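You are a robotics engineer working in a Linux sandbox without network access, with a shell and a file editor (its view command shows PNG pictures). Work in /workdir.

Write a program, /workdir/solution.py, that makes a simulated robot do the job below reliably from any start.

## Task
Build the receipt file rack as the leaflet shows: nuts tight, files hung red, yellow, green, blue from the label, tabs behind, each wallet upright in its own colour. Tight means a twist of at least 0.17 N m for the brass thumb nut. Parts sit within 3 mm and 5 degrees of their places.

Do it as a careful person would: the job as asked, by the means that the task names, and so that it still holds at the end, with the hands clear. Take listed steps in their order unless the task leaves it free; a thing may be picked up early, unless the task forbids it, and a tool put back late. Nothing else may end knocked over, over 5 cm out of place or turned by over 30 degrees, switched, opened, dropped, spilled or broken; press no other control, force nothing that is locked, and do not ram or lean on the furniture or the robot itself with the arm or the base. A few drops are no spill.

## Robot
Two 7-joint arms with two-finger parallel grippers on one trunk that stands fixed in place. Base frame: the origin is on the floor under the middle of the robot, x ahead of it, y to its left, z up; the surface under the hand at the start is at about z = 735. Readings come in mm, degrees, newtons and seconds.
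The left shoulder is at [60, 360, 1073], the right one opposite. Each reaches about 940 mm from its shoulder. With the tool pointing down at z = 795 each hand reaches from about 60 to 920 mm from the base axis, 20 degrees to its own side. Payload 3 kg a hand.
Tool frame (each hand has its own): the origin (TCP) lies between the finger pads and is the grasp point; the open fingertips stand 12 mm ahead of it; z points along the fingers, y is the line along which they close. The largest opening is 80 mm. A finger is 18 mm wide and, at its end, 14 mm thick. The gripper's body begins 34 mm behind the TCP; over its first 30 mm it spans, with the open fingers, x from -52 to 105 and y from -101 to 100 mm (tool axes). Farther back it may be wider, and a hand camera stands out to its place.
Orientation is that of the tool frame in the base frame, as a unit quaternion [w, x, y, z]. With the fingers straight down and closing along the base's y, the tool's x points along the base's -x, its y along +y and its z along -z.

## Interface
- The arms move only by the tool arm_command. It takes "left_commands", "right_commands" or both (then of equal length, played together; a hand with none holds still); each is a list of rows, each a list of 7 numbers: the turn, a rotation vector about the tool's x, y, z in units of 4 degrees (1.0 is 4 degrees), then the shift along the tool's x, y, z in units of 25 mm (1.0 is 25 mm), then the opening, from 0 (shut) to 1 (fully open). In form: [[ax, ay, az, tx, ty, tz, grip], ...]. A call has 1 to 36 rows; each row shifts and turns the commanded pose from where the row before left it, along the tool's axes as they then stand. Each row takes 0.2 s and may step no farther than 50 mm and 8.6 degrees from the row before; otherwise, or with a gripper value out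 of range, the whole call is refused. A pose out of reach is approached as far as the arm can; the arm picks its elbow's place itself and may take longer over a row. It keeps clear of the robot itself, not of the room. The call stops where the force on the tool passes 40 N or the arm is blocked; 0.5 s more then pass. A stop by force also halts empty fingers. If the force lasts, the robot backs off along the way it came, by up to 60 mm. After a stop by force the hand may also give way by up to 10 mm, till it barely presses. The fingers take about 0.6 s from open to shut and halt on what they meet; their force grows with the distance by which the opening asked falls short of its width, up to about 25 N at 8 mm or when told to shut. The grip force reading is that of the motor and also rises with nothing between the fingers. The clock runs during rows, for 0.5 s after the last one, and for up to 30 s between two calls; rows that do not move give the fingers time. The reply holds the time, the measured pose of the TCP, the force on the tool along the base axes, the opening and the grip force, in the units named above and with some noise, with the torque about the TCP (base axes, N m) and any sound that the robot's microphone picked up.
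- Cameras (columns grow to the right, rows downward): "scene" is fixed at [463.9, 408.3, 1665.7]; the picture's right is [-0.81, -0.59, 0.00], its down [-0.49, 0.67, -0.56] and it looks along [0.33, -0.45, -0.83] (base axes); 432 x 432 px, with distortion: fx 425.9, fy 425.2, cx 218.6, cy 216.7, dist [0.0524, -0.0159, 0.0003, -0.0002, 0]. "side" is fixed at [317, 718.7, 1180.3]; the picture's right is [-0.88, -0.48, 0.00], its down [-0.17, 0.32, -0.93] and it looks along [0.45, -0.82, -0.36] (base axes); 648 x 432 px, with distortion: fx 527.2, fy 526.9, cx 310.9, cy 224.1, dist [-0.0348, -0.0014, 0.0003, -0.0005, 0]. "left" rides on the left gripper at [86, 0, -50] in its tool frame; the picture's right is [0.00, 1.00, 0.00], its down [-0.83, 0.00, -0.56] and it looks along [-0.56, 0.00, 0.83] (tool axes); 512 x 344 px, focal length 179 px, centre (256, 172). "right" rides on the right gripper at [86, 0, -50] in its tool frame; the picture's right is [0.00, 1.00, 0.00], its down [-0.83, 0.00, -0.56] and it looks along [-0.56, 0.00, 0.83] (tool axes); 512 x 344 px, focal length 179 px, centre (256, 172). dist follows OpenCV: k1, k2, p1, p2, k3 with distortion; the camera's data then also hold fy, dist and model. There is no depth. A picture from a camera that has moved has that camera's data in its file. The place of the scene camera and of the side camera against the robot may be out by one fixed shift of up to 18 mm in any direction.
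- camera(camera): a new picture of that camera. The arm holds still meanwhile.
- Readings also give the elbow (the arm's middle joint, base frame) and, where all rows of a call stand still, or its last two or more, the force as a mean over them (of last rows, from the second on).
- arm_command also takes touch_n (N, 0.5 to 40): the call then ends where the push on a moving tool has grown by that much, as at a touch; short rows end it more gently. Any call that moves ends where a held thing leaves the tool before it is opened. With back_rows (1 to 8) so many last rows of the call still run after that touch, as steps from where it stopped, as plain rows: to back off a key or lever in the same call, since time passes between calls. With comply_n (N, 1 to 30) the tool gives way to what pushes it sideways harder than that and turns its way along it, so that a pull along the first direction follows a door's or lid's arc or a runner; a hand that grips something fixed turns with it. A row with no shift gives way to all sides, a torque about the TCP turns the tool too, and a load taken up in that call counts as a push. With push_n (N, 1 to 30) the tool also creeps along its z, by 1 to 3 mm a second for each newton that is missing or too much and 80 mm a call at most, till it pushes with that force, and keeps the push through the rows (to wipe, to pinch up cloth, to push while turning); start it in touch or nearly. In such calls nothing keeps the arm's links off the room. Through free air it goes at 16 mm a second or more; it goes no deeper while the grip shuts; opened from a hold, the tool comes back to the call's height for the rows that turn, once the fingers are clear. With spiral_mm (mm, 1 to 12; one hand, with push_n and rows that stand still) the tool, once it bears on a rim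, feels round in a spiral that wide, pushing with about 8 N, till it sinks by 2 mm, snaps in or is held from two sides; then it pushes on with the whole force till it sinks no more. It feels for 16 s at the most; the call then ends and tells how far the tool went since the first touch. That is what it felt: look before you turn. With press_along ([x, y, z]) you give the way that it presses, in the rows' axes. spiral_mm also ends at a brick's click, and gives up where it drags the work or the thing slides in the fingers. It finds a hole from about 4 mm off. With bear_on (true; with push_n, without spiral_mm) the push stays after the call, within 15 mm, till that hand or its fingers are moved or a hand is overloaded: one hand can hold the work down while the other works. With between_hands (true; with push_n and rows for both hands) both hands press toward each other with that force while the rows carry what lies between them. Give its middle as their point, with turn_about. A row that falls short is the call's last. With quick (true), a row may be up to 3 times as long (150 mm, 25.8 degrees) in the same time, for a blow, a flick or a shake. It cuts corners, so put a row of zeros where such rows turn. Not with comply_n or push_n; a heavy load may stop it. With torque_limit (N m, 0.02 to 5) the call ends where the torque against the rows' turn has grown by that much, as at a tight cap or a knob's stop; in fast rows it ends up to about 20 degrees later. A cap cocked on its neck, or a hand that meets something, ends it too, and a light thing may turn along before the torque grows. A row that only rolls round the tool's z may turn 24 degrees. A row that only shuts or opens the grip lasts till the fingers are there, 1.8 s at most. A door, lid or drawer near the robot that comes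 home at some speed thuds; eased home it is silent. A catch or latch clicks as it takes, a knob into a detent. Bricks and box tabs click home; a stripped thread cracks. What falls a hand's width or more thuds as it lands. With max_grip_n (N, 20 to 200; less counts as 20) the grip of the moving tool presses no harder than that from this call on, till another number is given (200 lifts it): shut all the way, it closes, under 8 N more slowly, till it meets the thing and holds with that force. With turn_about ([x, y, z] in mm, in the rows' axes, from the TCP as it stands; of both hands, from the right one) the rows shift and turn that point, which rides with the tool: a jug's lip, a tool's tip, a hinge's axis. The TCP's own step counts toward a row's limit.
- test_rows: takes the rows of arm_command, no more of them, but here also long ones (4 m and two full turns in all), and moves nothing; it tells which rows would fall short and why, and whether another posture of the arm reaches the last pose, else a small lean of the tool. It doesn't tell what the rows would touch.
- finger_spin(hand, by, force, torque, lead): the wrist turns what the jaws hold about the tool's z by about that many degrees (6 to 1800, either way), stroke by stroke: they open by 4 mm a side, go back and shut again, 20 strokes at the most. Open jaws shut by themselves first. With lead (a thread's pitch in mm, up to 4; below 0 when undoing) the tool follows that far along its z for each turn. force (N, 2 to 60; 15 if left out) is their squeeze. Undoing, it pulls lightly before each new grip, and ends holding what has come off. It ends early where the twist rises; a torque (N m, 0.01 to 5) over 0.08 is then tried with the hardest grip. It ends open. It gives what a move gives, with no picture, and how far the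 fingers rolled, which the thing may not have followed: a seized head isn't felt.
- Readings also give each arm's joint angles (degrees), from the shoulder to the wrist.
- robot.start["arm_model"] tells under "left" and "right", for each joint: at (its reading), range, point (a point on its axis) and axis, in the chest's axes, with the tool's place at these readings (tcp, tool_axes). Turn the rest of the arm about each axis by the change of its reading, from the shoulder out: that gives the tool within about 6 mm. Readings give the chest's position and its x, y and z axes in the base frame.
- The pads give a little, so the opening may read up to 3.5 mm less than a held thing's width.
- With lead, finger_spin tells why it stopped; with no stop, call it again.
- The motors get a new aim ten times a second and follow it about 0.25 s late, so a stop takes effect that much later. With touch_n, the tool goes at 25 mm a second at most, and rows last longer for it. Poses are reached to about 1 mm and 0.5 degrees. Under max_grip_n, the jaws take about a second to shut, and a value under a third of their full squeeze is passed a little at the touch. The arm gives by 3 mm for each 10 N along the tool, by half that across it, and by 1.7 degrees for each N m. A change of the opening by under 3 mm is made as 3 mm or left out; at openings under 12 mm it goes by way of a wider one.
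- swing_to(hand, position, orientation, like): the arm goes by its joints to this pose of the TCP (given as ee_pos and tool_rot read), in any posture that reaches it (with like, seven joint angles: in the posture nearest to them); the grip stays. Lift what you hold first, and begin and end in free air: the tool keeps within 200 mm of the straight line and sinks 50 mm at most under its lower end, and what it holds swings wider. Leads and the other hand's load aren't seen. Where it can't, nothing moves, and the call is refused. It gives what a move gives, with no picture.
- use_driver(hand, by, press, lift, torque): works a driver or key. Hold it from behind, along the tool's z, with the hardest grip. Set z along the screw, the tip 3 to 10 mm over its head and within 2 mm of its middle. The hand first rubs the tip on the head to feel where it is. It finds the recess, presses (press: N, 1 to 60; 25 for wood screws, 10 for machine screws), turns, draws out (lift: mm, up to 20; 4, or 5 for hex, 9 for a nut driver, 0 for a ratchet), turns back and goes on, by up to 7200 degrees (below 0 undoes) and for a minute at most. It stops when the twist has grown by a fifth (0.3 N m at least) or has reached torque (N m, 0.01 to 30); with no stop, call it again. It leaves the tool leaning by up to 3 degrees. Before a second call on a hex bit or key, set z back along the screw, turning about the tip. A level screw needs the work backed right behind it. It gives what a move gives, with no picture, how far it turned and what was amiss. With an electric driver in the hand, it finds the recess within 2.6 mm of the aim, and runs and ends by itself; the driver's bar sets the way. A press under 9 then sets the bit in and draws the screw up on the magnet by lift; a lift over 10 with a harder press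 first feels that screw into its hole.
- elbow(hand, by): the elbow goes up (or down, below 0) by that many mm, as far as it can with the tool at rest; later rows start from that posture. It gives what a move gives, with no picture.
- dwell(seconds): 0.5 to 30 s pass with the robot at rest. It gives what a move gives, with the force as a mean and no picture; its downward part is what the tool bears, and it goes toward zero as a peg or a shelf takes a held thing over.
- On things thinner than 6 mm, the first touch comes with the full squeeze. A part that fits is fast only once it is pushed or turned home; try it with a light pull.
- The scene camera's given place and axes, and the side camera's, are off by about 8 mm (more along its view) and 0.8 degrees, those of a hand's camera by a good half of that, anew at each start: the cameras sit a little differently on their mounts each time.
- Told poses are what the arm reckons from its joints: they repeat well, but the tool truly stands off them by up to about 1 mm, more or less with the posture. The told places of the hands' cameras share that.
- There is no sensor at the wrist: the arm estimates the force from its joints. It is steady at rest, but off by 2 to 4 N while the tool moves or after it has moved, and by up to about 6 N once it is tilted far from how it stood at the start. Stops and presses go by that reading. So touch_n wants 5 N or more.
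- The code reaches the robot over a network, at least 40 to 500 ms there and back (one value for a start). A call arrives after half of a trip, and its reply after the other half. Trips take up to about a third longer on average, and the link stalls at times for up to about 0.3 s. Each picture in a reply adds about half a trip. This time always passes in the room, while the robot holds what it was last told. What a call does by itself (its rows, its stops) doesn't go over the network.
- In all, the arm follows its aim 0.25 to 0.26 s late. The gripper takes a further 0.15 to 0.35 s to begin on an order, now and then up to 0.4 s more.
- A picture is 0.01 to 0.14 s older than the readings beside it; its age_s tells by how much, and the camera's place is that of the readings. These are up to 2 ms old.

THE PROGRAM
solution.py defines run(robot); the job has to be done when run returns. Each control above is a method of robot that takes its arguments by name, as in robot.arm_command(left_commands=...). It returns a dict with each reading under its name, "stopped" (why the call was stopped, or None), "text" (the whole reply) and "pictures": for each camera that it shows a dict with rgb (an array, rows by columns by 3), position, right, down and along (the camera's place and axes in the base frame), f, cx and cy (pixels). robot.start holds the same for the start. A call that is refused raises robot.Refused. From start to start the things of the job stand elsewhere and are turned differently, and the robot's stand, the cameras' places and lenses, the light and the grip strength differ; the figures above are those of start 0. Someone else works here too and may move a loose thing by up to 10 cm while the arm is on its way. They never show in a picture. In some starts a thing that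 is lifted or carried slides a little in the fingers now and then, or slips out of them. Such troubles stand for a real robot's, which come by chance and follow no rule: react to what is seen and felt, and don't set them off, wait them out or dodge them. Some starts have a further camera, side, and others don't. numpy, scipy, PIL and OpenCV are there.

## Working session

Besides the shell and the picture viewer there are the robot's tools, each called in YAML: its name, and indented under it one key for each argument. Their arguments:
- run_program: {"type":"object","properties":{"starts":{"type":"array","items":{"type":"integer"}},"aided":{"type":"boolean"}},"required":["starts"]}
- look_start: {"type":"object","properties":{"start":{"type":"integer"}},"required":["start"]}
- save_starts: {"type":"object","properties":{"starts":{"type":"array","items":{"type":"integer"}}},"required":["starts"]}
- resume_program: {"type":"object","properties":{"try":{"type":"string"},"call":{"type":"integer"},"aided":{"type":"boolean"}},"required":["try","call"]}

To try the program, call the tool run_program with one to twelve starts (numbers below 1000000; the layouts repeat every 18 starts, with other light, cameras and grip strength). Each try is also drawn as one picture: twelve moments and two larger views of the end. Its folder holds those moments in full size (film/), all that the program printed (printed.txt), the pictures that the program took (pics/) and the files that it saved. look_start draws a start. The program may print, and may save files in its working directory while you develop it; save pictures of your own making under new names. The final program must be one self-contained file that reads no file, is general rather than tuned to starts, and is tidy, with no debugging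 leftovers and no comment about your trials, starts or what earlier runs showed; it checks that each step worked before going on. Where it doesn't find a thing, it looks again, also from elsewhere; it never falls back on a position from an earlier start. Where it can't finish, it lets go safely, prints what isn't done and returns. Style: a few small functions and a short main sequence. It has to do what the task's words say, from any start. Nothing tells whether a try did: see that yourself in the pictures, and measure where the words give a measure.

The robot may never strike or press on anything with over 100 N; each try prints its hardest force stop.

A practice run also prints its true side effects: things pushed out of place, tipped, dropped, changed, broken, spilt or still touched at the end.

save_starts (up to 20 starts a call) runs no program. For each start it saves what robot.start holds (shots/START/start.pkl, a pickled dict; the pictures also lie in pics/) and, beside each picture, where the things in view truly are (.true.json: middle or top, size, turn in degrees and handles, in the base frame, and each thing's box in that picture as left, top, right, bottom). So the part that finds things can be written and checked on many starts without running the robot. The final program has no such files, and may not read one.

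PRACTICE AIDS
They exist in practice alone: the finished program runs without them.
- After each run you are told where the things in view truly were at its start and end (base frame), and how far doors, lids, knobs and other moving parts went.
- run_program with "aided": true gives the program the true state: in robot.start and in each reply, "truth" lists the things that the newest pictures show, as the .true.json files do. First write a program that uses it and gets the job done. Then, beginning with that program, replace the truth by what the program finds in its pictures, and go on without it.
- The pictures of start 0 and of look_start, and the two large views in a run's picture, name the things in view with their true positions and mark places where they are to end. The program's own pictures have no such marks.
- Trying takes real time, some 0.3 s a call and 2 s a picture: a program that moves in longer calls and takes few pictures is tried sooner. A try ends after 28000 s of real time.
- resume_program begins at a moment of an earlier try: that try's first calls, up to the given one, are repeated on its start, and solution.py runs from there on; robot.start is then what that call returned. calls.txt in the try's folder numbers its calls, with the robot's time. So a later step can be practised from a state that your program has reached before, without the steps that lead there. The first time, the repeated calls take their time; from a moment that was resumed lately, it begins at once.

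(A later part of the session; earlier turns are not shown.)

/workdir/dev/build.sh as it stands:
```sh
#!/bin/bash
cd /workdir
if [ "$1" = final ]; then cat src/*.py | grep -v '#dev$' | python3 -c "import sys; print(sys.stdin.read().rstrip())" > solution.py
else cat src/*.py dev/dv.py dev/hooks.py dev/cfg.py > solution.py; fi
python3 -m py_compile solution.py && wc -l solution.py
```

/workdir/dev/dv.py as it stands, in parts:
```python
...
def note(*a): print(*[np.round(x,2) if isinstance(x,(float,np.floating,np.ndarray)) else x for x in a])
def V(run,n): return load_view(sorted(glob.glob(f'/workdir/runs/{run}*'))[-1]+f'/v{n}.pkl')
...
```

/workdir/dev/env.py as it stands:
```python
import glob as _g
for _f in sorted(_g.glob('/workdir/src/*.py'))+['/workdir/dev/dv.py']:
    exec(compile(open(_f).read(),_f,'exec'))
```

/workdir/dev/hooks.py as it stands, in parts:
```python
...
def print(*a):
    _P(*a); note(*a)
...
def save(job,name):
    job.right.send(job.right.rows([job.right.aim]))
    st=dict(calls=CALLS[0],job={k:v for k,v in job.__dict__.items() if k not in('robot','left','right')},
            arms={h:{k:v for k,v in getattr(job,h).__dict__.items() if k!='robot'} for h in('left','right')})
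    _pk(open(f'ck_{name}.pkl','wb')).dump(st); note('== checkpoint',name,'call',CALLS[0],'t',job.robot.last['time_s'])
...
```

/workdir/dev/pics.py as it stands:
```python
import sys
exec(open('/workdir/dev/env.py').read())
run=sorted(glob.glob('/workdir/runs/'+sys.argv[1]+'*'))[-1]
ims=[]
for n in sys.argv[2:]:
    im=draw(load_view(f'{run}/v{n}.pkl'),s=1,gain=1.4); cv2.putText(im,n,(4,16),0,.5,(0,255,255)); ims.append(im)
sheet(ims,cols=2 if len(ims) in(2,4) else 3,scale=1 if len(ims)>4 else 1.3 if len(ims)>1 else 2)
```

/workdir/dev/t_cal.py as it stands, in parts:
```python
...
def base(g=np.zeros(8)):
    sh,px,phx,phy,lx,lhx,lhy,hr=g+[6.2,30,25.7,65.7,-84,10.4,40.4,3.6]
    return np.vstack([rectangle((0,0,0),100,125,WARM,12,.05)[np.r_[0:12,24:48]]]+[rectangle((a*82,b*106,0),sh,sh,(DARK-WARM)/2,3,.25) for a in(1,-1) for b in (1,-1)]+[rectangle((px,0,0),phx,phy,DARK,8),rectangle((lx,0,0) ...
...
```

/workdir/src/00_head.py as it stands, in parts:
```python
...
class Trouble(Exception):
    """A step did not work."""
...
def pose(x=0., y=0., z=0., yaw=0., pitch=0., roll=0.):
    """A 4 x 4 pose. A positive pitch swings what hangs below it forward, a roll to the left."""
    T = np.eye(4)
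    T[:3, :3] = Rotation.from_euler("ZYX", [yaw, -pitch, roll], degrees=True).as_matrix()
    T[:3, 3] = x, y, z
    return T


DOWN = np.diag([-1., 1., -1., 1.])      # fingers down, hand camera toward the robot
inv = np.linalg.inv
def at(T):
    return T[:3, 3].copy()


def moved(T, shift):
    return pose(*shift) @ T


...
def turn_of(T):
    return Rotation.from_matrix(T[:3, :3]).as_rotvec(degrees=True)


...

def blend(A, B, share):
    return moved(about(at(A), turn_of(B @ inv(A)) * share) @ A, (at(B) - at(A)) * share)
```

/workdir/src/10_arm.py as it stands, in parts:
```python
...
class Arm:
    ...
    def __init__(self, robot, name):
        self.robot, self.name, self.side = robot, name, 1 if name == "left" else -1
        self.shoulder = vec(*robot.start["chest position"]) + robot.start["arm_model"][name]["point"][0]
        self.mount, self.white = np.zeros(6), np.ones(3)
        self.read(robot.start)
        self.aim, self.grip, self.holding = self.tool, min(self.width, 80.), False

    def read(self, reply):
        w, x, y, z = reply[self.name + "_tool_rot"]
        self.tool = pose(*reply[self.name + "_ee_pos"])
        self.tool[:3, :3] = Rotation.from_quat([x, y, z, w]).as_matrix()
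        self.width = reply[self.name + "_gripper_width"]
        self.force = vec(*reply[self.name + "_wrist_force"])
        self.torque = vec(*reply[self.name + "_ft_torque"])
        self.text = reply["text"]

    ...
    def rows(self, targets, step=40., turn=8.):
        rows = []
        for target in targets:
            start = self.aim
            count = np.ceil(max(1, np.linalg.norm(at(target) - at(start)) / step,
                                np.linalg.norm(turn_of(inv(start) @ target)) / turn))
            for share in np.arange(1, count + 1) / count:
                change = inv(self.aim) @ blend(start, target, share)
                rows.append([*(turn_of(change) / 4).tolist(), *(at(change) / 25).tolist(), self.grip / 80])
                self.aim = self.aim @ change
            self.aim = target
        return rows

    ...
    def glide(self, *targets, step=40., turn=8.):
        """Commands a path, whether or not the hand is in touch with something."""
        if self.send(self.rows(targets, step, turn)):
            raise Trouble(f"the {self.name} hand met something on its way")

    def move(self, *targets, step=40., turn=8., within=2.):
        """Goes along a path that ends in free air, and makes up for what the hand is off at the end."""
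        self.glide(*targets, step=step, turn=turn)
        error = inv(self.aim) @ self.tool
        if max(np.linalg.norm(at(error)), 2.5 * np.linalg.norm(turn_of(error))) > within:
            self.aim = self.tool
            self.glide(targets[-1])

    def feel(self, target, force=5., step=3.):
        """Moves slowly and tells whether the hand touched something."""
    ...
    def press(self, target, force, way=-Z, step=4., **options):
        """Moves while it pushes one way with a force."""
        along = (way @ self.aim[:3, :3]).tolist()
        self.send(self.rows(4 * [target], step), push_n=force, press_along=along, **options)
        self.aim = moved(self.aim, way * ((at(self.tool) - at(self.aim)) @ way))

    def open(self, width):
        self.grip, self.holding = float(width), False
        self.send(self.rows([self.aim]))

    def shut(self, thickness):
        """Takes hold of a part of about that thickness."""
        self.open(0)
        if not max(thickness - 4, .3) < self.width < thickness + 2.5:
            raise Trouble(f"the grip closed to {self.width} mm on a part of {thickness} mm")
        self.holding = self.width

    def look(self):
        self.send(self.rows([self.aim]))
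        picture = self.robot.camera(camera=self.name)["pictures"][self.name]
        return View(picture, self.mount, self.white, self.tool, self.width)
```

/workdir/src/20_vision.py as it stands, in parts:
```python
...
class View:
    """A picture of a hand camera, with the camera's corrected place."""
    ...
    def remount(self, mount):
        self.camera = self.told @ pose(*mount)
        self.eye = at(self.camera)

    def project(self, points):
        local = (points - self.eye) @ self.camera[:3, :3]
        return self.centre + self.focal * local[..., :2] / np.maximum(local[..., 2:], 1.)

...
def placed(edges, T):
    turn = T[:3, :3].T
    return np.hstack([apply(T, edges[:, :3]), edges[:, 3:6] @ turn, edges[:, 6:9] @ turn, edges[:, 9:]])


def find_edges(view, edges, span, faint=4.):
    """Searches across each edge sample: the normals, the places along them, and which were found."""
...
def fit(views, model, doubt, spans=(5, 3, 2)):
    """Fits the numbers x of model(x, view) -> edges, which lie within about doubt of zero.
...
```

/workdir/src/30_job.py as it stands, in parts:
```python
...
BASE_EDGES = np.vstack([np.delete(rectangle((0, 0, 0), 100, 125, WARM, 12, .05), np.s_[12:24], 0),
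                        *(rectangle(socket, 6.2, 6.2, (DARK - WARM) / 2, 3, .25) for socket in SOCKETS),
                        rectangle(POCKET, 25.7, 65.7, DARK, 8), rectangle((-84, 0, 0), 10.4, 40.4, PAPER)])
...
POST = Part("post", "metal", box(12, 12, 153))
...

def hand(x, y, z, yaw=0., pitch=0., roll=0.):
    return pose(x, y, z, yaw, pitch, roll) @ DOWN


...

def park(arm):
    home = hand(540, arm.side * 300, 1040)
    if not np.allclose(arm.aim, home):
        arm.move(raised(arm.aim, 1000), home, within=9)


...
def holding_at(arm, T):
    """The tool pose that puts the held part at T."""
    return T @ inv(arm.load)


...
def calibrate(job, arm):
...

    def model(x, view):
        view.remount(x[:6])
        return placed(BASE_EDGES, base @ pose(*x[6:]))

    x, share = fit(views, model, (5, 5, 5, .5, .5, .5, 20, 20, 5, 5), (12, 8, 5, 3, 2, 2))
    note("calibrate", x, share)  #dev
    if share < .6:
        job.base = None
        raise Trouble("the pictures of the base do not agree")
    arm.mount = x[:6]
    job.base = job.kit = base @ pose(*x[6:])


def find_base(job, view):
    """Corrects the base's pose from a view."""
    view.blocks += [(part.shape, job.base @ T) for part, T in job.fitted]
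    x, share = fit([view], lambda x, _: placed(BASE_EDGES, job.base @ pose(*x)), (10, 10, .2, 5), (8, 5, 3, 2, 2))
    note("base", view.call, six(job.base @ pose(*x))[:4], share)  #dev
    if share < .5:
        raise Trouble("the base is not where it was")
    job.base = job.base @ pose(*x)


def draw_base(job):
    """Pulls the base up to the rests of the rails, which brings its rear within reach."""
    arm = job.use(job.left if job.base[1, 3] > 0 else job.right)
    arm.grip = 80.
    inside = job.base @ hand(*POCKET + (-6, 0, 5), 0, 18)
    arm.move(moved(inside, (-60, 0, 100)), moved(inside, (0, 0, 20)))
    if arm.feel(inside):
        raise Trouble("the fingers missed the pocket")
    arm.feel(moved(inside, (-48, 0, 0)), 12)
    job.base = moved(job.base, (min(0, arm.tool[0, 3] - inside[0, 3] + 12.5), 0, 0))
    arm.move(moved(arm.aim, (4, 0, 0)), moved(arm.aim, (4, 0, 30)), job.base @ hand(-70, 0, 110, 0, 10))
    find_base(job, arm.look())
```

run_program:
  starts: [8,2]
  aided: true

```text
start 8: the program ran to its end; ended at 133 s after 102 calls; force stops 0; side effects: fr post0 is still touched; picture: runs/013_start8/film.png
truly, at the start (base frame, mm): granite weight middle [623.0, -286.0, 759.0], turned -12.0 degrees; square post middle [720.0, -118.0, 826.0], turned -90.0 degrees; square post middle [775.0, -118.0, 826.0], turned -90.0 degrees; square post middle [830.0, -118.0, 826.0], turned -90.0 degrees; square post middle [885.0, -118.0, 826.0], turned -90.0 degrees; file rail middle [610.0, 64.0, 755.0], turned -90.0 degrees; file rail middle [657.0, 64.0, 755.0], turned -90.0 degrees; red receipt file middle [795.0, 337.0, 817.0], turned 0.0 degrees; red paper wallet middle [810.0, -233.0, 812.0], turned 0.0 degrees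; yellow receipt file middle [795.0, 469.0, 817.0], turned 0.0 degrees; yellow paper wallet middle [810.0, -337.0, 812.0], turned 0.0 degrees; green receipt file middle [795.0, 271.0, 817.0], turned 0.0 degrees; green paper wallet middle [810.0, -181.0, 812.0], turned 0.0 degrees; blue receipt file middle [795.0, 403.0, 817.0], turned 0.0 degrees; blue paper wallet middle [810.0, -285.0, 812.0], turned 0.0 degrees; brass thumb nut middle [630.0, 429.0, 751.0], turned -90.0 degrees
truly, at the end (base frame, mm): granite weight middle [803.0, 62.0, 765.0], turned 90.0 degrees; square post middle [689.0, 162.0, 870.0], turned -90.0 degrees; square post middle [775.0, -118.0, 826.0], turned -90.0 degrees; square post middle [830.0, -118.0, 826.0], turned -90.0 degrees; square post middle [885.0, -118.0, 826.0], turned -90.0 degrees; file rail middle [610.0, 64.0, 755.0], turned -90.0 degrees; file rail middle [657.0, 64.0, 755.0], turned -90.0 degrees; red receipt file middle [795.0, 337.0, 817.0], turned 0.0 degrees; red paper wallet middle [810.0, -233.0, 812.0], turned 0.0 degrees; yellow receipt file middle [795.0, 469.0, 817.0], turned 0.0 degrees; yellow paper wallet middle [810.0, -337.0, 812.0], turned 0.0 degrees; green receipt file middle [795.0, 271.0, 817.0], turned 0.0 degrees; green paper wallet middle [810.0, -181.0, 812.0], turned 0.0 degrees; blue receipt file middle [795.0, 403.0, 817.0], turned 0.0 degrees; blue paper wallet middle [810.0, -285.0, 812.0], turned 0.0 degrees; brass thumb nut middle [630.0, 429.0, 751.0], turned -90.0 degrees
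FAILED Trouble('the right arm cannot reach that far')

start 2: the program ran to its end; ended at 96 s after 77 calls; force stops 0; side effects: fr weight is still touched; picture: runs/013_start2/film.png
truly, at the start (base frame, mm): granite weight middle [663.0, -397.0, 759.0], turned -99.0 degrees; square post middle [720.0, -268.0, 826.0], turned -90.0 degrees; square post middle [775.0, -268.0, 826.0], turned -90.0 degrees; square post middle [830.0, -268.0, 826.0], turned -90.0 degrees; square post middle [885.0, -268.0, 826.0], turned -90.0 degrees; file rail middle [610.0, -86.0, 755.0], turned -90.0 degrees; file rail middle [657.0, -86.0, 755.0], turned -90.0 degrees; red receipt file middle [795.0, 187.0, 817.0], turned 0.0 degrees; red paper wallet middle [810.0, -383.0, 812.0], turned 0.0 degrees; yellow receipt file middle [795.0, 319.0, 817.0], turned 0.0 degrees; yellow paper wallet middle [810.0, -487.0, 812.0], turned 0.0 degrees; green receipt file middle [795.0, 121.0, 817.0], turned 0.0 degrees; green paper wallet middle [810.0, -331.0, 812.0], turned 0.0 degrees; blue receipt file middle [795.0, 253.0, 817.0], turned 0.0 degrees; blue paper wallet middle [810.0, -435.0, 812.0], turned 0.0 degrees; brass thumb nut middle [639.0, 283.0, 751.0], turned -100.0 degrees
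truly, at the end (base frame, mm): granite weight middle [589.0, -123.0, 807.0], turned -130.0 degrees; square post middle [720.0, -268.0, 826.0], turned -90.0 degrees; square post middle [775.0, -268.0, 826.0], turned -90.0 degrees; square post middle [830.0, -268.0, 826.0], turned -90.0 degrees; square post middle [885.0, -268.0, 826.0], turned -90.0 degrees; file rail middle [610.0, -86.0, 755.0], turned -90.0 degrees; file rail middle [657.0, -86.0, 755.0], turned -90.0 degrees; red receipt file middle [795.0, 187.0, 817.0], turned 0.0 degrees; red paper wallet middle [810.0, -383.0, 812.0], turned 0.0 degrees; yellow receipt file middle [795.0, 319.0, 817.0], turned 0.0 degrees; yellow paper wallet middle [810.0, -487.0, 812.0], turned 0.0 degrees; green receipt file middle [795.0, 121.0, 817.0], turned 0.0 degrees; green paper wallet middle [810.0, -331.0, 812.0], turned 0.0 degrees; blue receipt file middle [795.0, 253.0, 817.0], turned 0.0 degrees; blue paper wallet middle [810.0, -435.0, 812.0], turned 0.0 degrees; brass thumb nut middle [639.0, 283.0, 751.0], turned -100.0 degrees
FAILED Trouble('the right arm cannot reach that far')
```

```bash
cd /workdir; for d in runs/013*; do echo $d; cut -c1-170 $d/log.txt; done; awk '$2=="r"' runs/013_start8/elbow.txt | awk '{k=$3$4$5$6$7$8; if(k!=p)print; p=k}' | tail -42
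```

```text
runs/013_start2
[7] locate base 7 [793.19 -87.11 766.     0.16] 0.95 0.9
[22] calibrate [-2.4   1.85  3.79 -0.16 -0.26 -0.31  6.11 -0.1  -0.32 -0.09] 1.0
[23] == checkpoint 0 call 23 t 23.4
[42] calibrate [-2.16 -1.76  8.78 -0.1  -0.04 -0.23  1.6  -0.69  2.88 -0.02] 1.0
[43] == checkpoint 1 call 43 t 47.8
[45]   r 7 touch_n=5.0 at [824.6 -87.  773.6] err [-0.29  0.86  0.04] [-0.   0.2  0.1] f [-0.5  0.   0.5] w 80.0 
[46]   r 16 touch_n=12 at [797.4 -87.4 774.4] err [20.51  0.46  0.84] [ 0.  -0.2 -0.1] f [-0.8  0.4  1. ] w 80.0 row 12 (right hand): TOUCH; the commanded pose now lies o
[49] base 49 [782.59 -88.01 768.73   0.11] 0.99
[50] == checkpoint 2 call 50 t 57.9
[53] base 53 [782.48 -87.96 768.77   0.07] 1.0
[57] locate weight 57 [ 663.64 -398.76  776.56   81.03] 0.96 0.99
[61] locate weight 61 [ 663.38 -399.35  776.56  -98.86] 1.0 0.99
[63]   r 6 touch_n=5.0 at [ 663.5 -399.1  789.3] err [0.12 0.25 2.82] [-0.   0.1  0.1] f [ 0.7  1.7 -0.2] w 0.0 row 6 (right hand): TOUCH; the commanded pose now lies on 
[64]   r 4 push_n=18 at [ 663.7 -399.1  789.1] err [ 0.32  0.25 -0.2 ] [-0.1  0.1  0.1] f [-5.5  1.9 17.4] w 0.0 
[65]   r 19 push_n=18 at [ 607.  -398.6  789.1] err [6.3  0.75 0.  ] [-0.1 -1.1  0.2] f [10.6  0.4 18.9] w 0.0 
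[71] locate weight 71 [ 606.2  -397.81  776.56  -99.44] 1.0 0.84
[73]   r 4 touch_n=6 at [ 606.8 -389.2  773.5] err [-0.71  0.72 -1.06] [0.  0.2 0. ] f [ 0.3 -0.6  1.3] w 79.6 
[76]    TEXT right hand out of reach, approached as far as the arm can: row 17 (row 17: joint 2, 7 at its end (1 is at the shoulder); short by 3.0 mm and 7.0 degrees)
[76] 
    step(job)
    ~~~~^^^^^
  File "solution.py", line 648, in set_weight
    arm.glide(shifted_to(arm.aim, lane[0, 3], arm.aim[1, 3]), shifted_to(arm.aim, *at(lane)[:2]),
    ~~~~~~~~~^^^^^^^^^^^^^^^^^^^^^^^^^^^^^^^^^^^^^^^^^^^^^^^^^^^^^^^^^^^^^^^^^^^^^^^^^^^^^^^^^^^^
              shifted_to(holding_at(arm, moved(seat, (0, 0, 40))), lane[0, 3], lane[1, 3] + 60), step=25)
              ^^^^^^^^^^^^^^^^^^^^^^^^^^^^^^^^^^^^^^^^^^^^^^^^^^^^^^^^^^^^^^^^^^^^^^^^^^^^^^^^^^^^^^^^^^^
  File "solution.py", line 136, in glide
    if self.send(self.rows(targets, step, turn)):
       ~~~~~~~~~^^^^^^^^^^^^^^^^^^^^^^^^^^^^^^^^
  File "solution.py", line 740, in _logged
    try: return _send(self,rows,**o)
                ~~~~~^^^^^^^^^^^^^^^
  File "solution.py", line 129, in send
    raise Trouble(f"the {self.name} arm cannot reach that far")
<run_path>.Trouble: the right arm cannot reach that far

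[76] FAILED Trouble('the right arm cannot reach that far')
[77] == checkpoint end call 77 t 95.7
runs/013_start8
[7] locate base 7 [811.15  68.19 766.     0.45] 0.95 0.98
[22] calibrate [ -3.49  -7.79  -5.82   0.5    0.08  -0.02 -10.12  -4.71   0.49  -0.4 ] 0.98
[23] == checkpoint 0 call 23 t 24.9
[42] calibrate [-2.69  3.02 -6.48  0.49 -0.09  0.23 -0.11  0.83  0.23  0.02] 0.98
[43] == checkpoint 1 call 43 t 49.8
[47]   l 7 touch_n=5.0 at [824.7  64.7 770.3] err [-0.25  0.45 -1.42] [ 0.1 -0.1 -0. ] f [-0.3  0.8  0.8] w 79.9 
[48]   l 16 touch_n=12 at [783.9  64.5 771.2] err [ 6.95  0.25 -0.52] [ 0.  -0.3 -0.1] f [2.4 2.  0.6] w 79.9 row 16 (left hand): TOUCH; the commanded pose now lies on th
[52] base 52 [772.9   62.51 766.73   0.03] 1.0
[53] == checkpoint 2 call 53 t 67.6
[57] base 57 [772.62  63.48 766.59   0.09] 1.0
[61] locate weight 61 [ 624.82 -286.39  774.72  -11.42] 0.95 0.94
[65] locate weight 65 [ 624.03 -286.21  774.72  -11.36] 1.0 0.94
[67]   r 4 touch_n=6 at [ 616.8 -284.6  773.1] err [0.61 0.04 0.38] [-0.  -0.3 -0.1] f [-1.1  0.8 -2.7] w 79.9 
[73] sight weight 73 [-1.28 -1.35 -0.02  0.06 -0.81 -0.17] 0.96 0.77
[75]   r 3 touch_n=5.0 at [800.2  58.5 797.2] err [ 1.17 -0.09  0.67] [-0.4 -0.1 -0.4] f [ 2.5  1.2 -4.7] w 50.0 
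[77]   r 7 touch_n=8 at [798.1  56.1 789.1] err [ 1.95 -0.02  2.06] [ 0.1 -0.4 -0.2] f [ 5.8  1.7 -3.2] w 50.0 
[82]   r 6 touch_n=5.0 at [799.1  64.  794.4] err [1.48 0.47 3.46] [-0.2 -0.  -0. ] f [-0.5  1.1 -0.2] w 0.0 row 6 (right hand): TOUCH; the commanded pose now lies on th
[82] weight high -0.54
[84] == checkpoint 3 call 84 t 116.6
[95]   r 1  at [ 719.7 -117.9  883.3] err [-0.3  -0.13 -0.7 ] [-0.1 -0.2  0.1] f [ 0.1 -0.3 -2.1] w 11.6 
[96]   r 1  at [ 719.7 -117.9  883.3] err [-0.3  -0.13 -0.7 ] [-0.  -0.2  0.1] f [ 0.  -0.3 -2.2] w 11.6 
[98]   r 5  at [ 719.1 -118.7  928. ] err [-0.9  -0.93 -1.  ] [-0.1 -0.2  0.1] f [ 0.3  0.9 -1.6] w 11.6 
[99]   r 1  at [ 719.1 -118.6  927.8] err [-0.9  -0.83 -1.2 ] [-0.1 -0.2  0.1] f [ 0.3  0.9 -1.5] w 11.6 
[101]   r 9  at [689.3 162.9 927.6] err [-1.14 -6.44 16.01] [-0.1 -0.4 -0. ] f [ 1.9  1.5 -1.5] w 11.6 
[101]    TEXT right hand out of reach, approached as far as the arm can: row 8 (row 8: the arm would meet the other arm; short by 6.0 mm and 0.0 degrees)
[101] Traceback (most recent call last):
  File "solution.py", line 774, in run
    experiment(job)
    ~~~~~~~~~~^^^^^
  File "solution.py", line 796, in experiment
    A.move(holding_at(A,moved(S,(0,0,22))),holding_at(A,moved(S,(0,0,5))),within=1)
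    ~~~~~~^^^^^^^^^^^^^^^^^^^^^^^^^^^^^^^^^^^^^^^^^^^^^^^^^^^^^^^^^^^^^^^^^^^^^^^^^
  File "solution.py", line 141, in move
    self.glide(*targets, step=step, turn=turn)
    ~~~~~~~~~~^^^^^^^^^^^^^^^^^^^^^^^^^^^^^^^^
  File "solution.py", line 136, in glide
    if self.send(self.rows(targets, step, turn)):
       ~~~~~~~~~^^^^^^^^^^^^^^^^^^^^^^^^^^^^^^^^
  File "solution.py", line 740, in _logged
    try: return _send(self,rows,**o)
                ~~~~~^^^^^^^^^^^^^^^
  File "solution.py", line 129, in send
    raise Trouble(f"the {self.name} arm cannot reach that far")
<run_path>.Trouble: the right arm cannot reach that far

[101] FAILED Trouble('the right arm cannot reach that far')
[102]   r 1  at [688.9 163.  927.5] err [-0.4  0.1 -0.1] [-0.   0.2 -0. ] f [ 0.4  0.5 -1.7] w 11.6 
[102] == checkpoint end call 102 t 133.2
26 r [ 580.  -20. 1060.    0.    0.   -0.] elbow [ 196. -290. 1362.] j [ 19.  14.  16. 103.  -4.  64.  36.]
28 r [682.  13. 966.   0.  -0.  -0.] elbow [ 294. -248. 1271.] j [21. 38. 13. 79. -9. 64. 36.]
29 r [682.  13. 966.   0.   0.  -0.] elbow [ 294. -249. 1272.] j [21. 38. 13. 80. -9. 63. 36.]
31 r [722. -27. 966.  90.  -0.  -0.] elbow [ 323. -282. 1250.] j [  9.  44.  26.  73. -19.  67. -54.]
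32 r [721. -27. 966.  90.  -0.  -0.] elbow [ 323. -282. 1250.] j [  9.  44.  26.  73. -19.  67. -54.]
34 r [671.  34. 976. -45.  -0.   0.] elbow [ 280. -228. 1274.] j [30. 37.  4. 78. -3. 64. 80.]
37 r [742.  44. 966.   0.  35.   0.] elbow [ 280. -219. 1269.] j [ 34.  38.  -2.  87. -36.  28.  60.]
38 r [742.  44. 967.   0.  35.  -0.] elbow [ 279. -219. 1269.] j [ 34.  38.  -2.  88. -36.  28.  60.]
40 r [712.  43. 861.   0.  10.  -0.] elbow [ 321. -224. 1215.] j [ 25.  50.  11.  77. -18.  46.  43.]
44 r [ 540. -300. 1039.    0.    0.    0.] elbow [  92. -351. 1398.] j [  2.  -9.   6. 134.   1.  55.   6.]
53 r [ 540. -300. 1040.    0.    0.   -0.] elbow [  92. -351. 1398.] j [  2.  -9.   6. 134.   1.  55.   6.]
55 r [704.  62. 897.  -0.  10.  -0.] elbow [ 309. -216. 1227.] j [ 27.  47.  10.  76. -17.  50.  44.]
56 r [704.  62. 896.   0.  10.  -0.] elbow [ 309. -216. 1228.] j [ 27.  47.  10.  76. -17.  50.  44.]
58 r [561. -36. 999.  -0.   0.  -0.] elbow [ 193. -293. 1364.] j [ 18.  13.  16. 114.  -4.  54.  36.]
59 r [ 560. -266. 1000.   -0.    0.    0.] elbow [ 133. -346. 1391.] j [  5.  -2.   6. 132.   0.  50.  10.]
62 r [ 617. -284.  863.  -11.   22.    0.] elbow [ 239. -334. 1345.] j [ 12.  19.  -8. 136. -38.   5.  54.]
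63 r [ 618. -285.  863.  -11.   22.    0.] elbow [ 239. -334. 1345.] j [ 12.  19.  -8. 136. -38.   5.  54.]
66 r [ 617. -284.  793.  -11.   22.    0.] elbow [ 284. -301. 1303.] j [ 21.  31. -18. 132. -43.  -4.  62.]
67 r [ 617. -285.  773.  -11.   22.    0.] elbow [ 295. -289. 1288.] j [ 24.  35. -21. 131. -43.  -7.  63.]
68 r [ 617. -284.  773.  -11.   22.    0.] elbow [ 295. -289. 1288.] j [ 24.  35. -21. 131. -43.  -7.  63.]
69 r [ 617. -285.  822.  -11.   22.    0.] elbow [ 267. -320. 1323.] j [ 16.  26. -13. 133. -45.   0.  61.]
70 r [597.  84. 819.  90.  22.   0.] elbow [ 360. -332. 1198.] j [ -6.  57.  48. 100. -38.  30. -36.]
71 r [801.  58. 809.  94.  25.  -9.] elbow [ 370. -259. 1060.] j [  7.  82.  46.  44. -32.  48. -62.]
74 r [800.  58. 806.  93.  25.  -9.] elbow [ 371. -260. 1059.] j [  7.  82.  47.  44. -32.  47. -62.]
75 r [800.  58. 797.  93.  25.  -9.] elbow [ 369. -256. 1051.] j [  8.  84.  47.  42. -31.  47. -63.]
76 r [797.  56. 794.  93.  23.  -9.] elbow [ 370. -257. 1057.] j [  8.  82.  45.  44. -32.  47. -61.]
77 r [798.  56. 789.  93.  23.  -9.] elbow [ 368. -255. 1052.] j [  9.  83.  45.  43. -32.  47. -61.]
78 r [798.  56. 790.  93.  23.  -9.] elbow [ 368. -253. 1051.] j [  9.  83.  45.  42. -32.  48. -61.]
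79 r [797.  56. 828.  93.  23.  -9.] elbow [ 373. -266. 1082.] j [  6.  78.  45.  48. -32.  48. -59.]
80 r [788.  64. 831.   0.  20.  -0.] elbow [ 344. -204. 1116.] j [ 26.  68.  11.  51. -28.  46.  46.]
81 r [799.  64. 809.  -0.  20.  -0.] elbow [ 344. -199. 1074.] j [ 27.  76.  11.  41. -27.  49.  43.]
82 r [799.  64. 794.   0.  20.  -0.] elbow [ 343. -197. 1057.] j [ 27.  78.  11.  37. -27.  49.  43.]
83 r [799.  63. 834.  -0.  20.  -0.] elbow [ 344. -201. 1096.] j [ 26.  72.  11.  44. -27.  49.  43.]
84 r [799.  64. 834.  -0.  20.  -0.] elbow [ 344. -201. 1096.] j [ 26.  72.  11.  44. -27.  49.  43.]
85 r [ 659. -116.  960.   -0.   28.   -0.] elbow [ 222. -304. 1351.] j [ 17.  17.   4. 122. -38.  18.  54.]
86 r [ 660. -116.  960.   -0.   28.   -0.] elbow [ 223. -304. 1351.] j [ 17.  17.   4. 121. -37.  19.  54.]
88 r [ 680. -117.  895.   -0.   28.   -0.] elbow [ 267. -292. 1316.] j [ 18.  27.   2. 116. -46.  14.  62.]
89 r [ 680. -117.  894.   -0.   28.   -0.] elbow [ 267. -292. 1316.] j [ 18.  27.   1. 116. -46.  14.  62.]
91 r [ 721. -117.  885.   -0.   28.   -0.] elbow [ 292. -292. 1292.] j [ 15.  33.   4. 108. -42.  16.  56.]
92 r [ 720. -118.  883.    0.   28.   -0.] elbow [ 293. -292. 1292.] j [ 15.  33.   4. 108. -42.  15.  56.]
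98 r [ 719. -119.  928.    0.   28.   -0.] elbow [ 275. -302. 1312.] j [ 13.  28.   7. 110. -38.  19.  51.]
101 r [689. 163. 928.   0.  28.  -0.] elbow [ 288. -174. 1215.] j [ 37.  50.   7.  71. -36.  43.  64.]
```

```bash
cd /workdir; cat > dev/t.py <<'E'
exec(open('/workdir/dev/env.py').read())
for run,yb in (('013_start2',-86),('012_start2',-86),('013_start8',64),('012_start8',64),('008_start14',14)):
    d=glob.glob(f'/workdir/runs/{run}')[0]
    ns=sorted(int(os.path.basename(f)[1:-4]) for f in glob.glob(d+'/v*.pkl'))
    first=1 if run.startswith('008') else 0
    for h,sel in (('l',ns[2:7]),('r',ns[8+first:13+first])):
        if not sel or run=='012_start2': continue
        Vs=[V(run,n) for n in sel]; f0=Vs[0].focal; c0=Vs[0].centre
        for name,dz,df in (('free z',5,1e-4),('fixed z',.01,1e-4),('z+f',5,2),('f',.01,2)):
            def model(x,v):
                v.remount(x[:6]); v.focal=f0+x[10]; return placed(BASE_EDGES,pose(800,yb,766)@pose(*x[6:10]))
            x,q=fit(Vs,model,[5,5,5,.5,.5,.5,20,20,dz,5,df],(12,8,5,3,2,2,2))
            r=[]
            for v in Vs:
                E=model(x,v); n_,p_,f_=find_edges(v,E,2); r.append(np.sqrt(np.mean(np.clip((np.sum(n_*v.project(E[:,:3]),1)-p_)[f_],-1,1)**2)))
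            print(run,h,name.ljust(8),x,f0,np.array(r))
E
python3 dev/t.py; python3 dev/pics.py 013_start8 87 90 94 97 100
```

```text
013_start2 l free z   [-2.4   1.87  3.78 -0.16 -0.26 -0.31 -0.71 -1.19 -0.3   0.07  0.  ] 178.9 [0.22 0.26 0.18 0.19 0.17]
013_start2 l fixed z  [-2.38  2.08  3.58 -0.16 -0.26 -0.31 -0.73 -1.19 -0.    0.06  0.  ] 178.9 [0.22 0.25 0.19 0.2  0.17]
013_start2 l z+f      [-2.37  1.78  3.46 -0.16 -0.26 -0.33 -0.73 -1.19 -0.29  0.07  0.23] 178.9 [0.22 0.26 0.18 0.19 0.18]
013_start2 l f        [-2.33  1.97  3.19 -0.16 -0.25 -0.33 -0.76 -1.17 -0.    0.07  0.28] 178.9 [0.22 0.25 0.19 0.19 0.17]
013_start2 r free z   [-2.16 -1.77  8.78 -0.1  -0.04 -0.23  0.89 -1.88  2.56  0.05  0.  ] 178.9 [0.19 0.2  0.14 0.17 0.24]
013_start2 r fixed z  [-2.14 -3.63 10.83 -0.11 -0.04 -0.3   0.91 -1.88  0.    0.06  0.  ] 178.9 [0.2  0.21 0.15 0.64 0.26]
013_start2 r z+f      [-2.19 -1.78  8.61 -0.1  -0.05 -0.24  0.88 -1.89  2.58  0.05  0.12] 178.9 [0.19 0.2  0.14 0.18 0.24]
013_start2 r f        [-2.29 -3.89  9.9  -0.12 -0.07 -0.35  0.82 -1.88  0.    0.08  0.72] 178.9 [0.2  0.22 0.14 0.67 0.24]
013_start8 l free z   [-3.48 -7.79 -5.82  0.51  0.08 -0.02  1.06 -0.6   0.49  0.05  0.  ] 178.9 [0.22 0.36 0.29 0.23 0.22]
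013_start8 l fixed z  [-3.5  -8.12 -5.5   0.51  0.07 -0.02  1.09 -0.6   0.    0.05 -0.  ] 178.9 [0.22 0.36 0.28 0.26 0.22]
013_start8 l z+f      [-3.48 -7.79 -5.87  0.51  0.08 -0.02  1.05 -0.59  0.5   0.05  0.03] 178.9 [0.22 0.36 0.28 0.23 0.22]
013_start8 l f        [-3.5  -8.1  -5.39  0.5   0.07 -0.02  1.1  -0.59  0.    0.05 -0.08] 178.9 [0.23 0.36 0.28 0.26 0.22]
013_start8 r free z   [-2.7   3.01 -6.47  0.49 -0.09  0.23  0.95  0.23  0.7   0.07 -0.  ] 178.9 [0.29 0.38 0.21 0.21 0.23]
013_start8 r fixed z  [-2.64  2.54 -5.98  0.5  -0.08  0.23  0.99  0.24  0.    0.05 -0.  ] 178.9 [0.29 0.39 0.21 0.26 0.24]
013_start8 r z+f      [-2.67  3.05 -6.19  0.49 -0.09  0.24  0.98  0.24  0.68  0.07 -0.19] 178.9 [0.29 0.38 0.21 0.22 0.23]
013_start8 r f        [-2.59  2.6  -5.55  0.5  -0.07  0.24  1.03  0.25  0.    0.05 -0.32] 178.9 [0.29 0.38 0.21 0.26 0.24]
012_start8 l free z   [-2.82 -7.57 -5.98  0.55  0.2  -0.    0.97 -0.6   0.74 -0.06 -0.  ] 178.9 [0.25 0.37 0.26 0.26 0.22]
012_start8 l fixed z  [-2.85 -8.11 -5.45  0.55  0.2  -0.01  0.98 -0.61  0.   -0.06 -0.  ] 178.9 [0.26 0.37 0.26 0.33 0.23]
012_start8 l z+f      [-2.82 -7.56 -5.78  0.54  0.2   0.01  0.99 -0.6   0.71 -0.07 -0.14] 178.9 [0.26 0.37 0.26 0.27 0.22]
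012_start8 l f        [-2.88 -8.05 -5.17  0.55  0.19  0.    1.   -0.62  0.   -0.06 -0.21] 178.9 [0.26 0.37 0.26 0.32 0.23]
012_start8 r free z   [-2.16  3.02 -6.28  0.43 -0.05  0.25  0.95  0.52  0.38  0.11 -0.  ] 178.9 [0.29 0.4  0.24 0.27 0.23]
012_start8 r fixed z  [-2.13  2.77 -6.01  0.43 -0.04  0.25  0.97  0.53  0.    0.11 -0.  ] 178.9 [0.29 0.4  0.24 0.3  0.23]
012_start8 r z+f      [-2.11  3.1  -5.47  0.42 -0.04  0.27  1.01  0.54  0.32  0.11 -0.55] 178.9 [0.29 0.39 0.24 0.28 0.23]
012_start8 r f        [-2.08  2.89 -5.18  0.43 -0.03  0.27  1.04  0.53  0.    0.11 -0.6 ] 178.9 [0.29 0.39 0.24 0.3  0.23]
008_start14 l free z   [-0.34 -1.   -5.17 -0.01 -0.59 -0.25  0.97 -0.09  0.2  -0.03  0.  ] 178.9 [0.15 0.27 0.17 0.13 0.17]
008_start14 l fixed z  [-0.35 -1.13 -5.03 -0.01 -0.59 -0.25  0.98 -0.09  0.   -0.03  0.  ] 178.9 [0.15 0.27 0.17 0.14 0.17]
008_start14 l z+f      [-0.33 -1.03 -5.38 -0.01 -0.59 -0.26  0.95 -0.09  0.21 -0.03  0.14] 178.9 [0.15 0.27 0.17 0.13 0.17]
008_start14 l f        [-0.34 -1.19 -5.2  -0.01 -0.59 -0.26  0.97 -0.08  0.   -0.03  0.12] 178.9 [0.15 0.27 0.17 0.14 0.17]
008_start14 r free z   [ 3.38 -3.19  1.38  0.28  0.25 -0.23  0.44  0.28  0.38 -0.1  -0.  ] 178.9 [0.28 0.36 0.26 0.24 0.26]
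008_start14 r fixed z  [ 3.42 -3.47  1.66  0.29  0.26 -0.23  0.45  0.29  0.   -0.11 -0.  ] 178.9 [0.28 0.36 0.26 0.26 0.26]
008_start14 r z+f      [ 3.39 -3.19  1.43  0.28  0.25 -0.22  0.44  0.28  0.38 -0.1  -0.03] 178.9 [0.28 0.36 0.26 0.24 0.26]
008_start14 r f        [ 3.43 -3.45  1.75  0.29  0.26 -0.23  0.46  0.3   0.   -0.11 -0.07] 178.9 [0.28 0.36 0.26 0.26 0.26]
```

View /workdir/v/a.png

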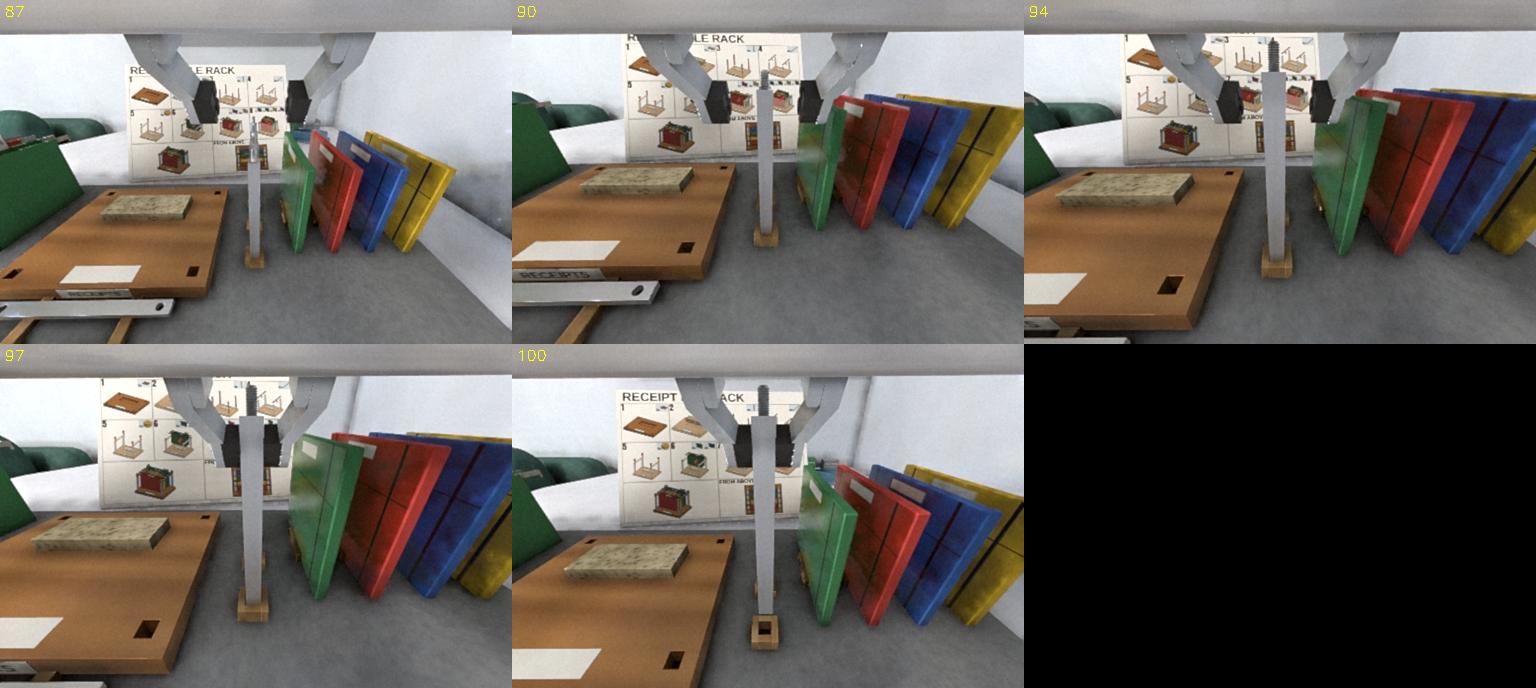

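```bash
cd /workdir; python3 - <<'E'
import re
p='/workdir/src/00_head.py'; s=open(p).read()
a=s.index('def blend(')
s=s[:a]+'''def numbers(T):
    """The six numbers from which pose builds T."""
    return np.r_[at(T), Rotation.from_matrix(T[:3, :3]).as_euler("ZYX", degrees=True) * (1, -1, 1)]


def hand(*place):
    return pose(*place) @ DOWN


def blend(A, B, share):
    """A tool pose on the way from A to B, on which the hand never turns its back to the robot."""
    return hand(*(1 - share) * numbers(A @ DOWN) + share * numbers(B @ DOWN))


def raised(T, height):
    return moved(T, (0, 0, max(0, height - T[2, 3])))


def shifted_to(T, x, y):
    return moved(T, (x - T[0, 3], y - T[1, 3], 0))


'''
open(p,'w').write(s)
p='/workdir/src/30_job.py'; s=open(p).read()
a=s.index('def hand('); b=s.index('def park(')
s=s[:a]+s[b:]
s=s.replace("home = hand(540, arm.side * 300, 1040)","home = hand(480, arm.side * 350, 1040)")
a=s.index("    def model(x, view):\n        view.remount"); b=s.index("def find_base")
s=s[:a]+'''    def model(x, view):
        view.remount(x[:6])
        return placed(BASE_EDGES, moved(base @ pose(*x[6:10]), x[10:].reshape(-1, 3)[views.index(view)]))

    x, share = fit(views, model, (5, 5, 5, .5, .5, .5, 20, 20, .7, 5) + 15 * (.3,), (12, 8, 5, 3, 2, 2))
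    note("calibrate", x[:10], share)  #dev
    if share < .6:
        job.base = None
        raise Trouble("the pictures of the base do not agree")
    seen = base @ pose(*x[6:10])
    if job.base is None or np.linalg.norm(x[6:8]) > 4:
        job.base = job.kit = moved(seen, (0, 0, -x[8]))
    arm.mount, arm.bias = x[:6], at(seen) - at(job.base)
    arm.aim = moved(arm.aim, -arm.bias)


'''+s[b:]
s=s.replace("arm.feel(moved(inside, (-48, 0, 0)), 12)","arm.feel(moved(inside, (-43, 0, 0)), 20)")
open(p,'w').write(s)
p='/workdir/src/10_arm.py'; s=open(p).read()
s=s.replace("self.mount, self.white = np.zeros(6), np.ones(3)","self.mount, self.bias, self.white = np.zeros(6), np.zeros(3), np.ones(3)")
s=s.replace('''pose(*reply[self.name + "_ee_pos"])''','''pose(*reply[self.name + "_ee_pos"] - self.bias)''')
s=s.replace('''        return View(picture,''','''        picture["position"] = picture["position"] - self.bias
        return View(picture,''')
s=s.replace('''                                np.linalg.norm(turn_of(inv(start) @ target)) / turn))''','''                                np.abs(numbers(target @ DOWN) - numbers(start @ DOWN))[3:].sum() / turn))''')
open(p,'w').write(s)
E
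cat > dev/cfg.py <<'E'
def experiment(job):
    global VERBOSE
    A=job.right
    yb=job.kit[1,3]
    A.grip=40.
    P=job.kit@pose(-80.5,-182,131); G=hand(0,0,-13,0,28)
    A.move(raised(A.aim,960),moved(P@G,(-40,0,76)),moved(P@G,(-40,0,10)))
    A.move(P@G,within=1)
    A.shut(12); A.part,A.load=POST,inv(G)
    A.glide(moved(A.aim,(0,0,45)),step=10)
    A.look()
    S=job.base@pose(*NEAR_LEFT+(0,0,153))
    A.move(holding_at(A,moved(S,(0,0,22))),holding_at(A,moved(S,(0,0,5))),within=1)
    A.look()
    save(job,'hover')
    VERBOSE=True
    A.feel(holding_at(A,moved(S,(0,0,-10))),5,1)
    A.look()
    A.press(A.aim,10,spiral_mm=3)
    A.look()
    A.press(A.aim,20)
    A.open(30)
    A.look()
E
dev/build.sh dev
```

```text
810 solution.py
```

run_program:
  starts: [3]
  aided: true

```text
start 3: the program ran to its end; ended at 175 s after 115 calls; force stops 0; side effects: none; picture: runs/014_start3/film.png
truly, at the start (base frame, mm): granite weight middle [672.0, -371.0, 759.0], turned -108.0 degrees; square post middle [720.0, -168.0, 826.0], turned -90.0 degrees; square post middle [775.0, -168.0, 826.0], turned -90.0 degrees; square post middle [830.0, -168.0, 826.0], turned -90.0 degrees; square post middle [885.0, -168.0, 826.0], turned -90.0 degrees; file rail middle [610.0, 14.0, 755.0], turned -90.0 degrees; file rail middle [657.0, 14.0, 755.0], turned -90.0 degrees; red receipt file middle [795.0, 287.0, 817.0], turned 0.0 degrees; red paper wallet middle [810.0, -283.0, 812.0], turned 0.0 degrees; yellow receipt file middle [795.0, 419.0, 817.0], turned 0.0 degrees; yellow paper wallet middle [810.0, -387.0, 812.0], turned 0.0 degrees; green receipt file middle [795.0, 221.0, 817.0], turned 0.0 degrees; green paper wallet middle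 [810.0, -231.0, 812.0], turned 0.0 degrees; blue receipt file middle [795.0, 353.0, 817.0], turned 0.0 degrees; blue paper wallet middle [810.0, -335.0, 812.0], turned 0.0 degrees; brass thumb nut middle [630.0, 379.0, 751.0], turned -90.0 degrees
truly, at the end (base frame, mm): granite weight middle [802.0, 13.0, 765.0], turned -90.0 degrees; square post middle [690.0, 119.0, 832.0], turned -90.0 degrees; square post middle [775.0, -168.0, 826.0], turned -90.0 degrees; square post middle [830.0, -168.0, 826.0], turned -90.0 degrees; square post middle [885.0, -168.0, 826.0], turned -90.0 degrees; file rail middle [610.0, 14.0, 755.0], turned -90.0 degrees; file rail middle [657.0, 14.0, 755.0], turned -90.0 degrees; red receipt file middle [795.0, 287.0, 817.0], turned 0.0 degrees; red paper wallet middle [810.0, -283.0, 812.0], turned 0.0 degrees; yellow receipt file middle [795.0, 419.0, 817.0], turned 0.0 degrees; yellow paper wallet middle [810.0, -387.0, 812.0], turned 0.0 degrees; green receipt file middle [795.0, 221.0, 817.0], turned 0.0 degrees; green paper wallet middle [810.0, -231.0, 812.0], turned 0.0 degrees; blue receipt file middle [795.0, 353.0, 817.0], turned 0.0 degrees; blue paper wallet middle [810.0, -335.0, 812.0], turned 0.0 degrees; brass thumb nut middle [630.0, 379.0, 751.0], turned -90.0 degrees
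```

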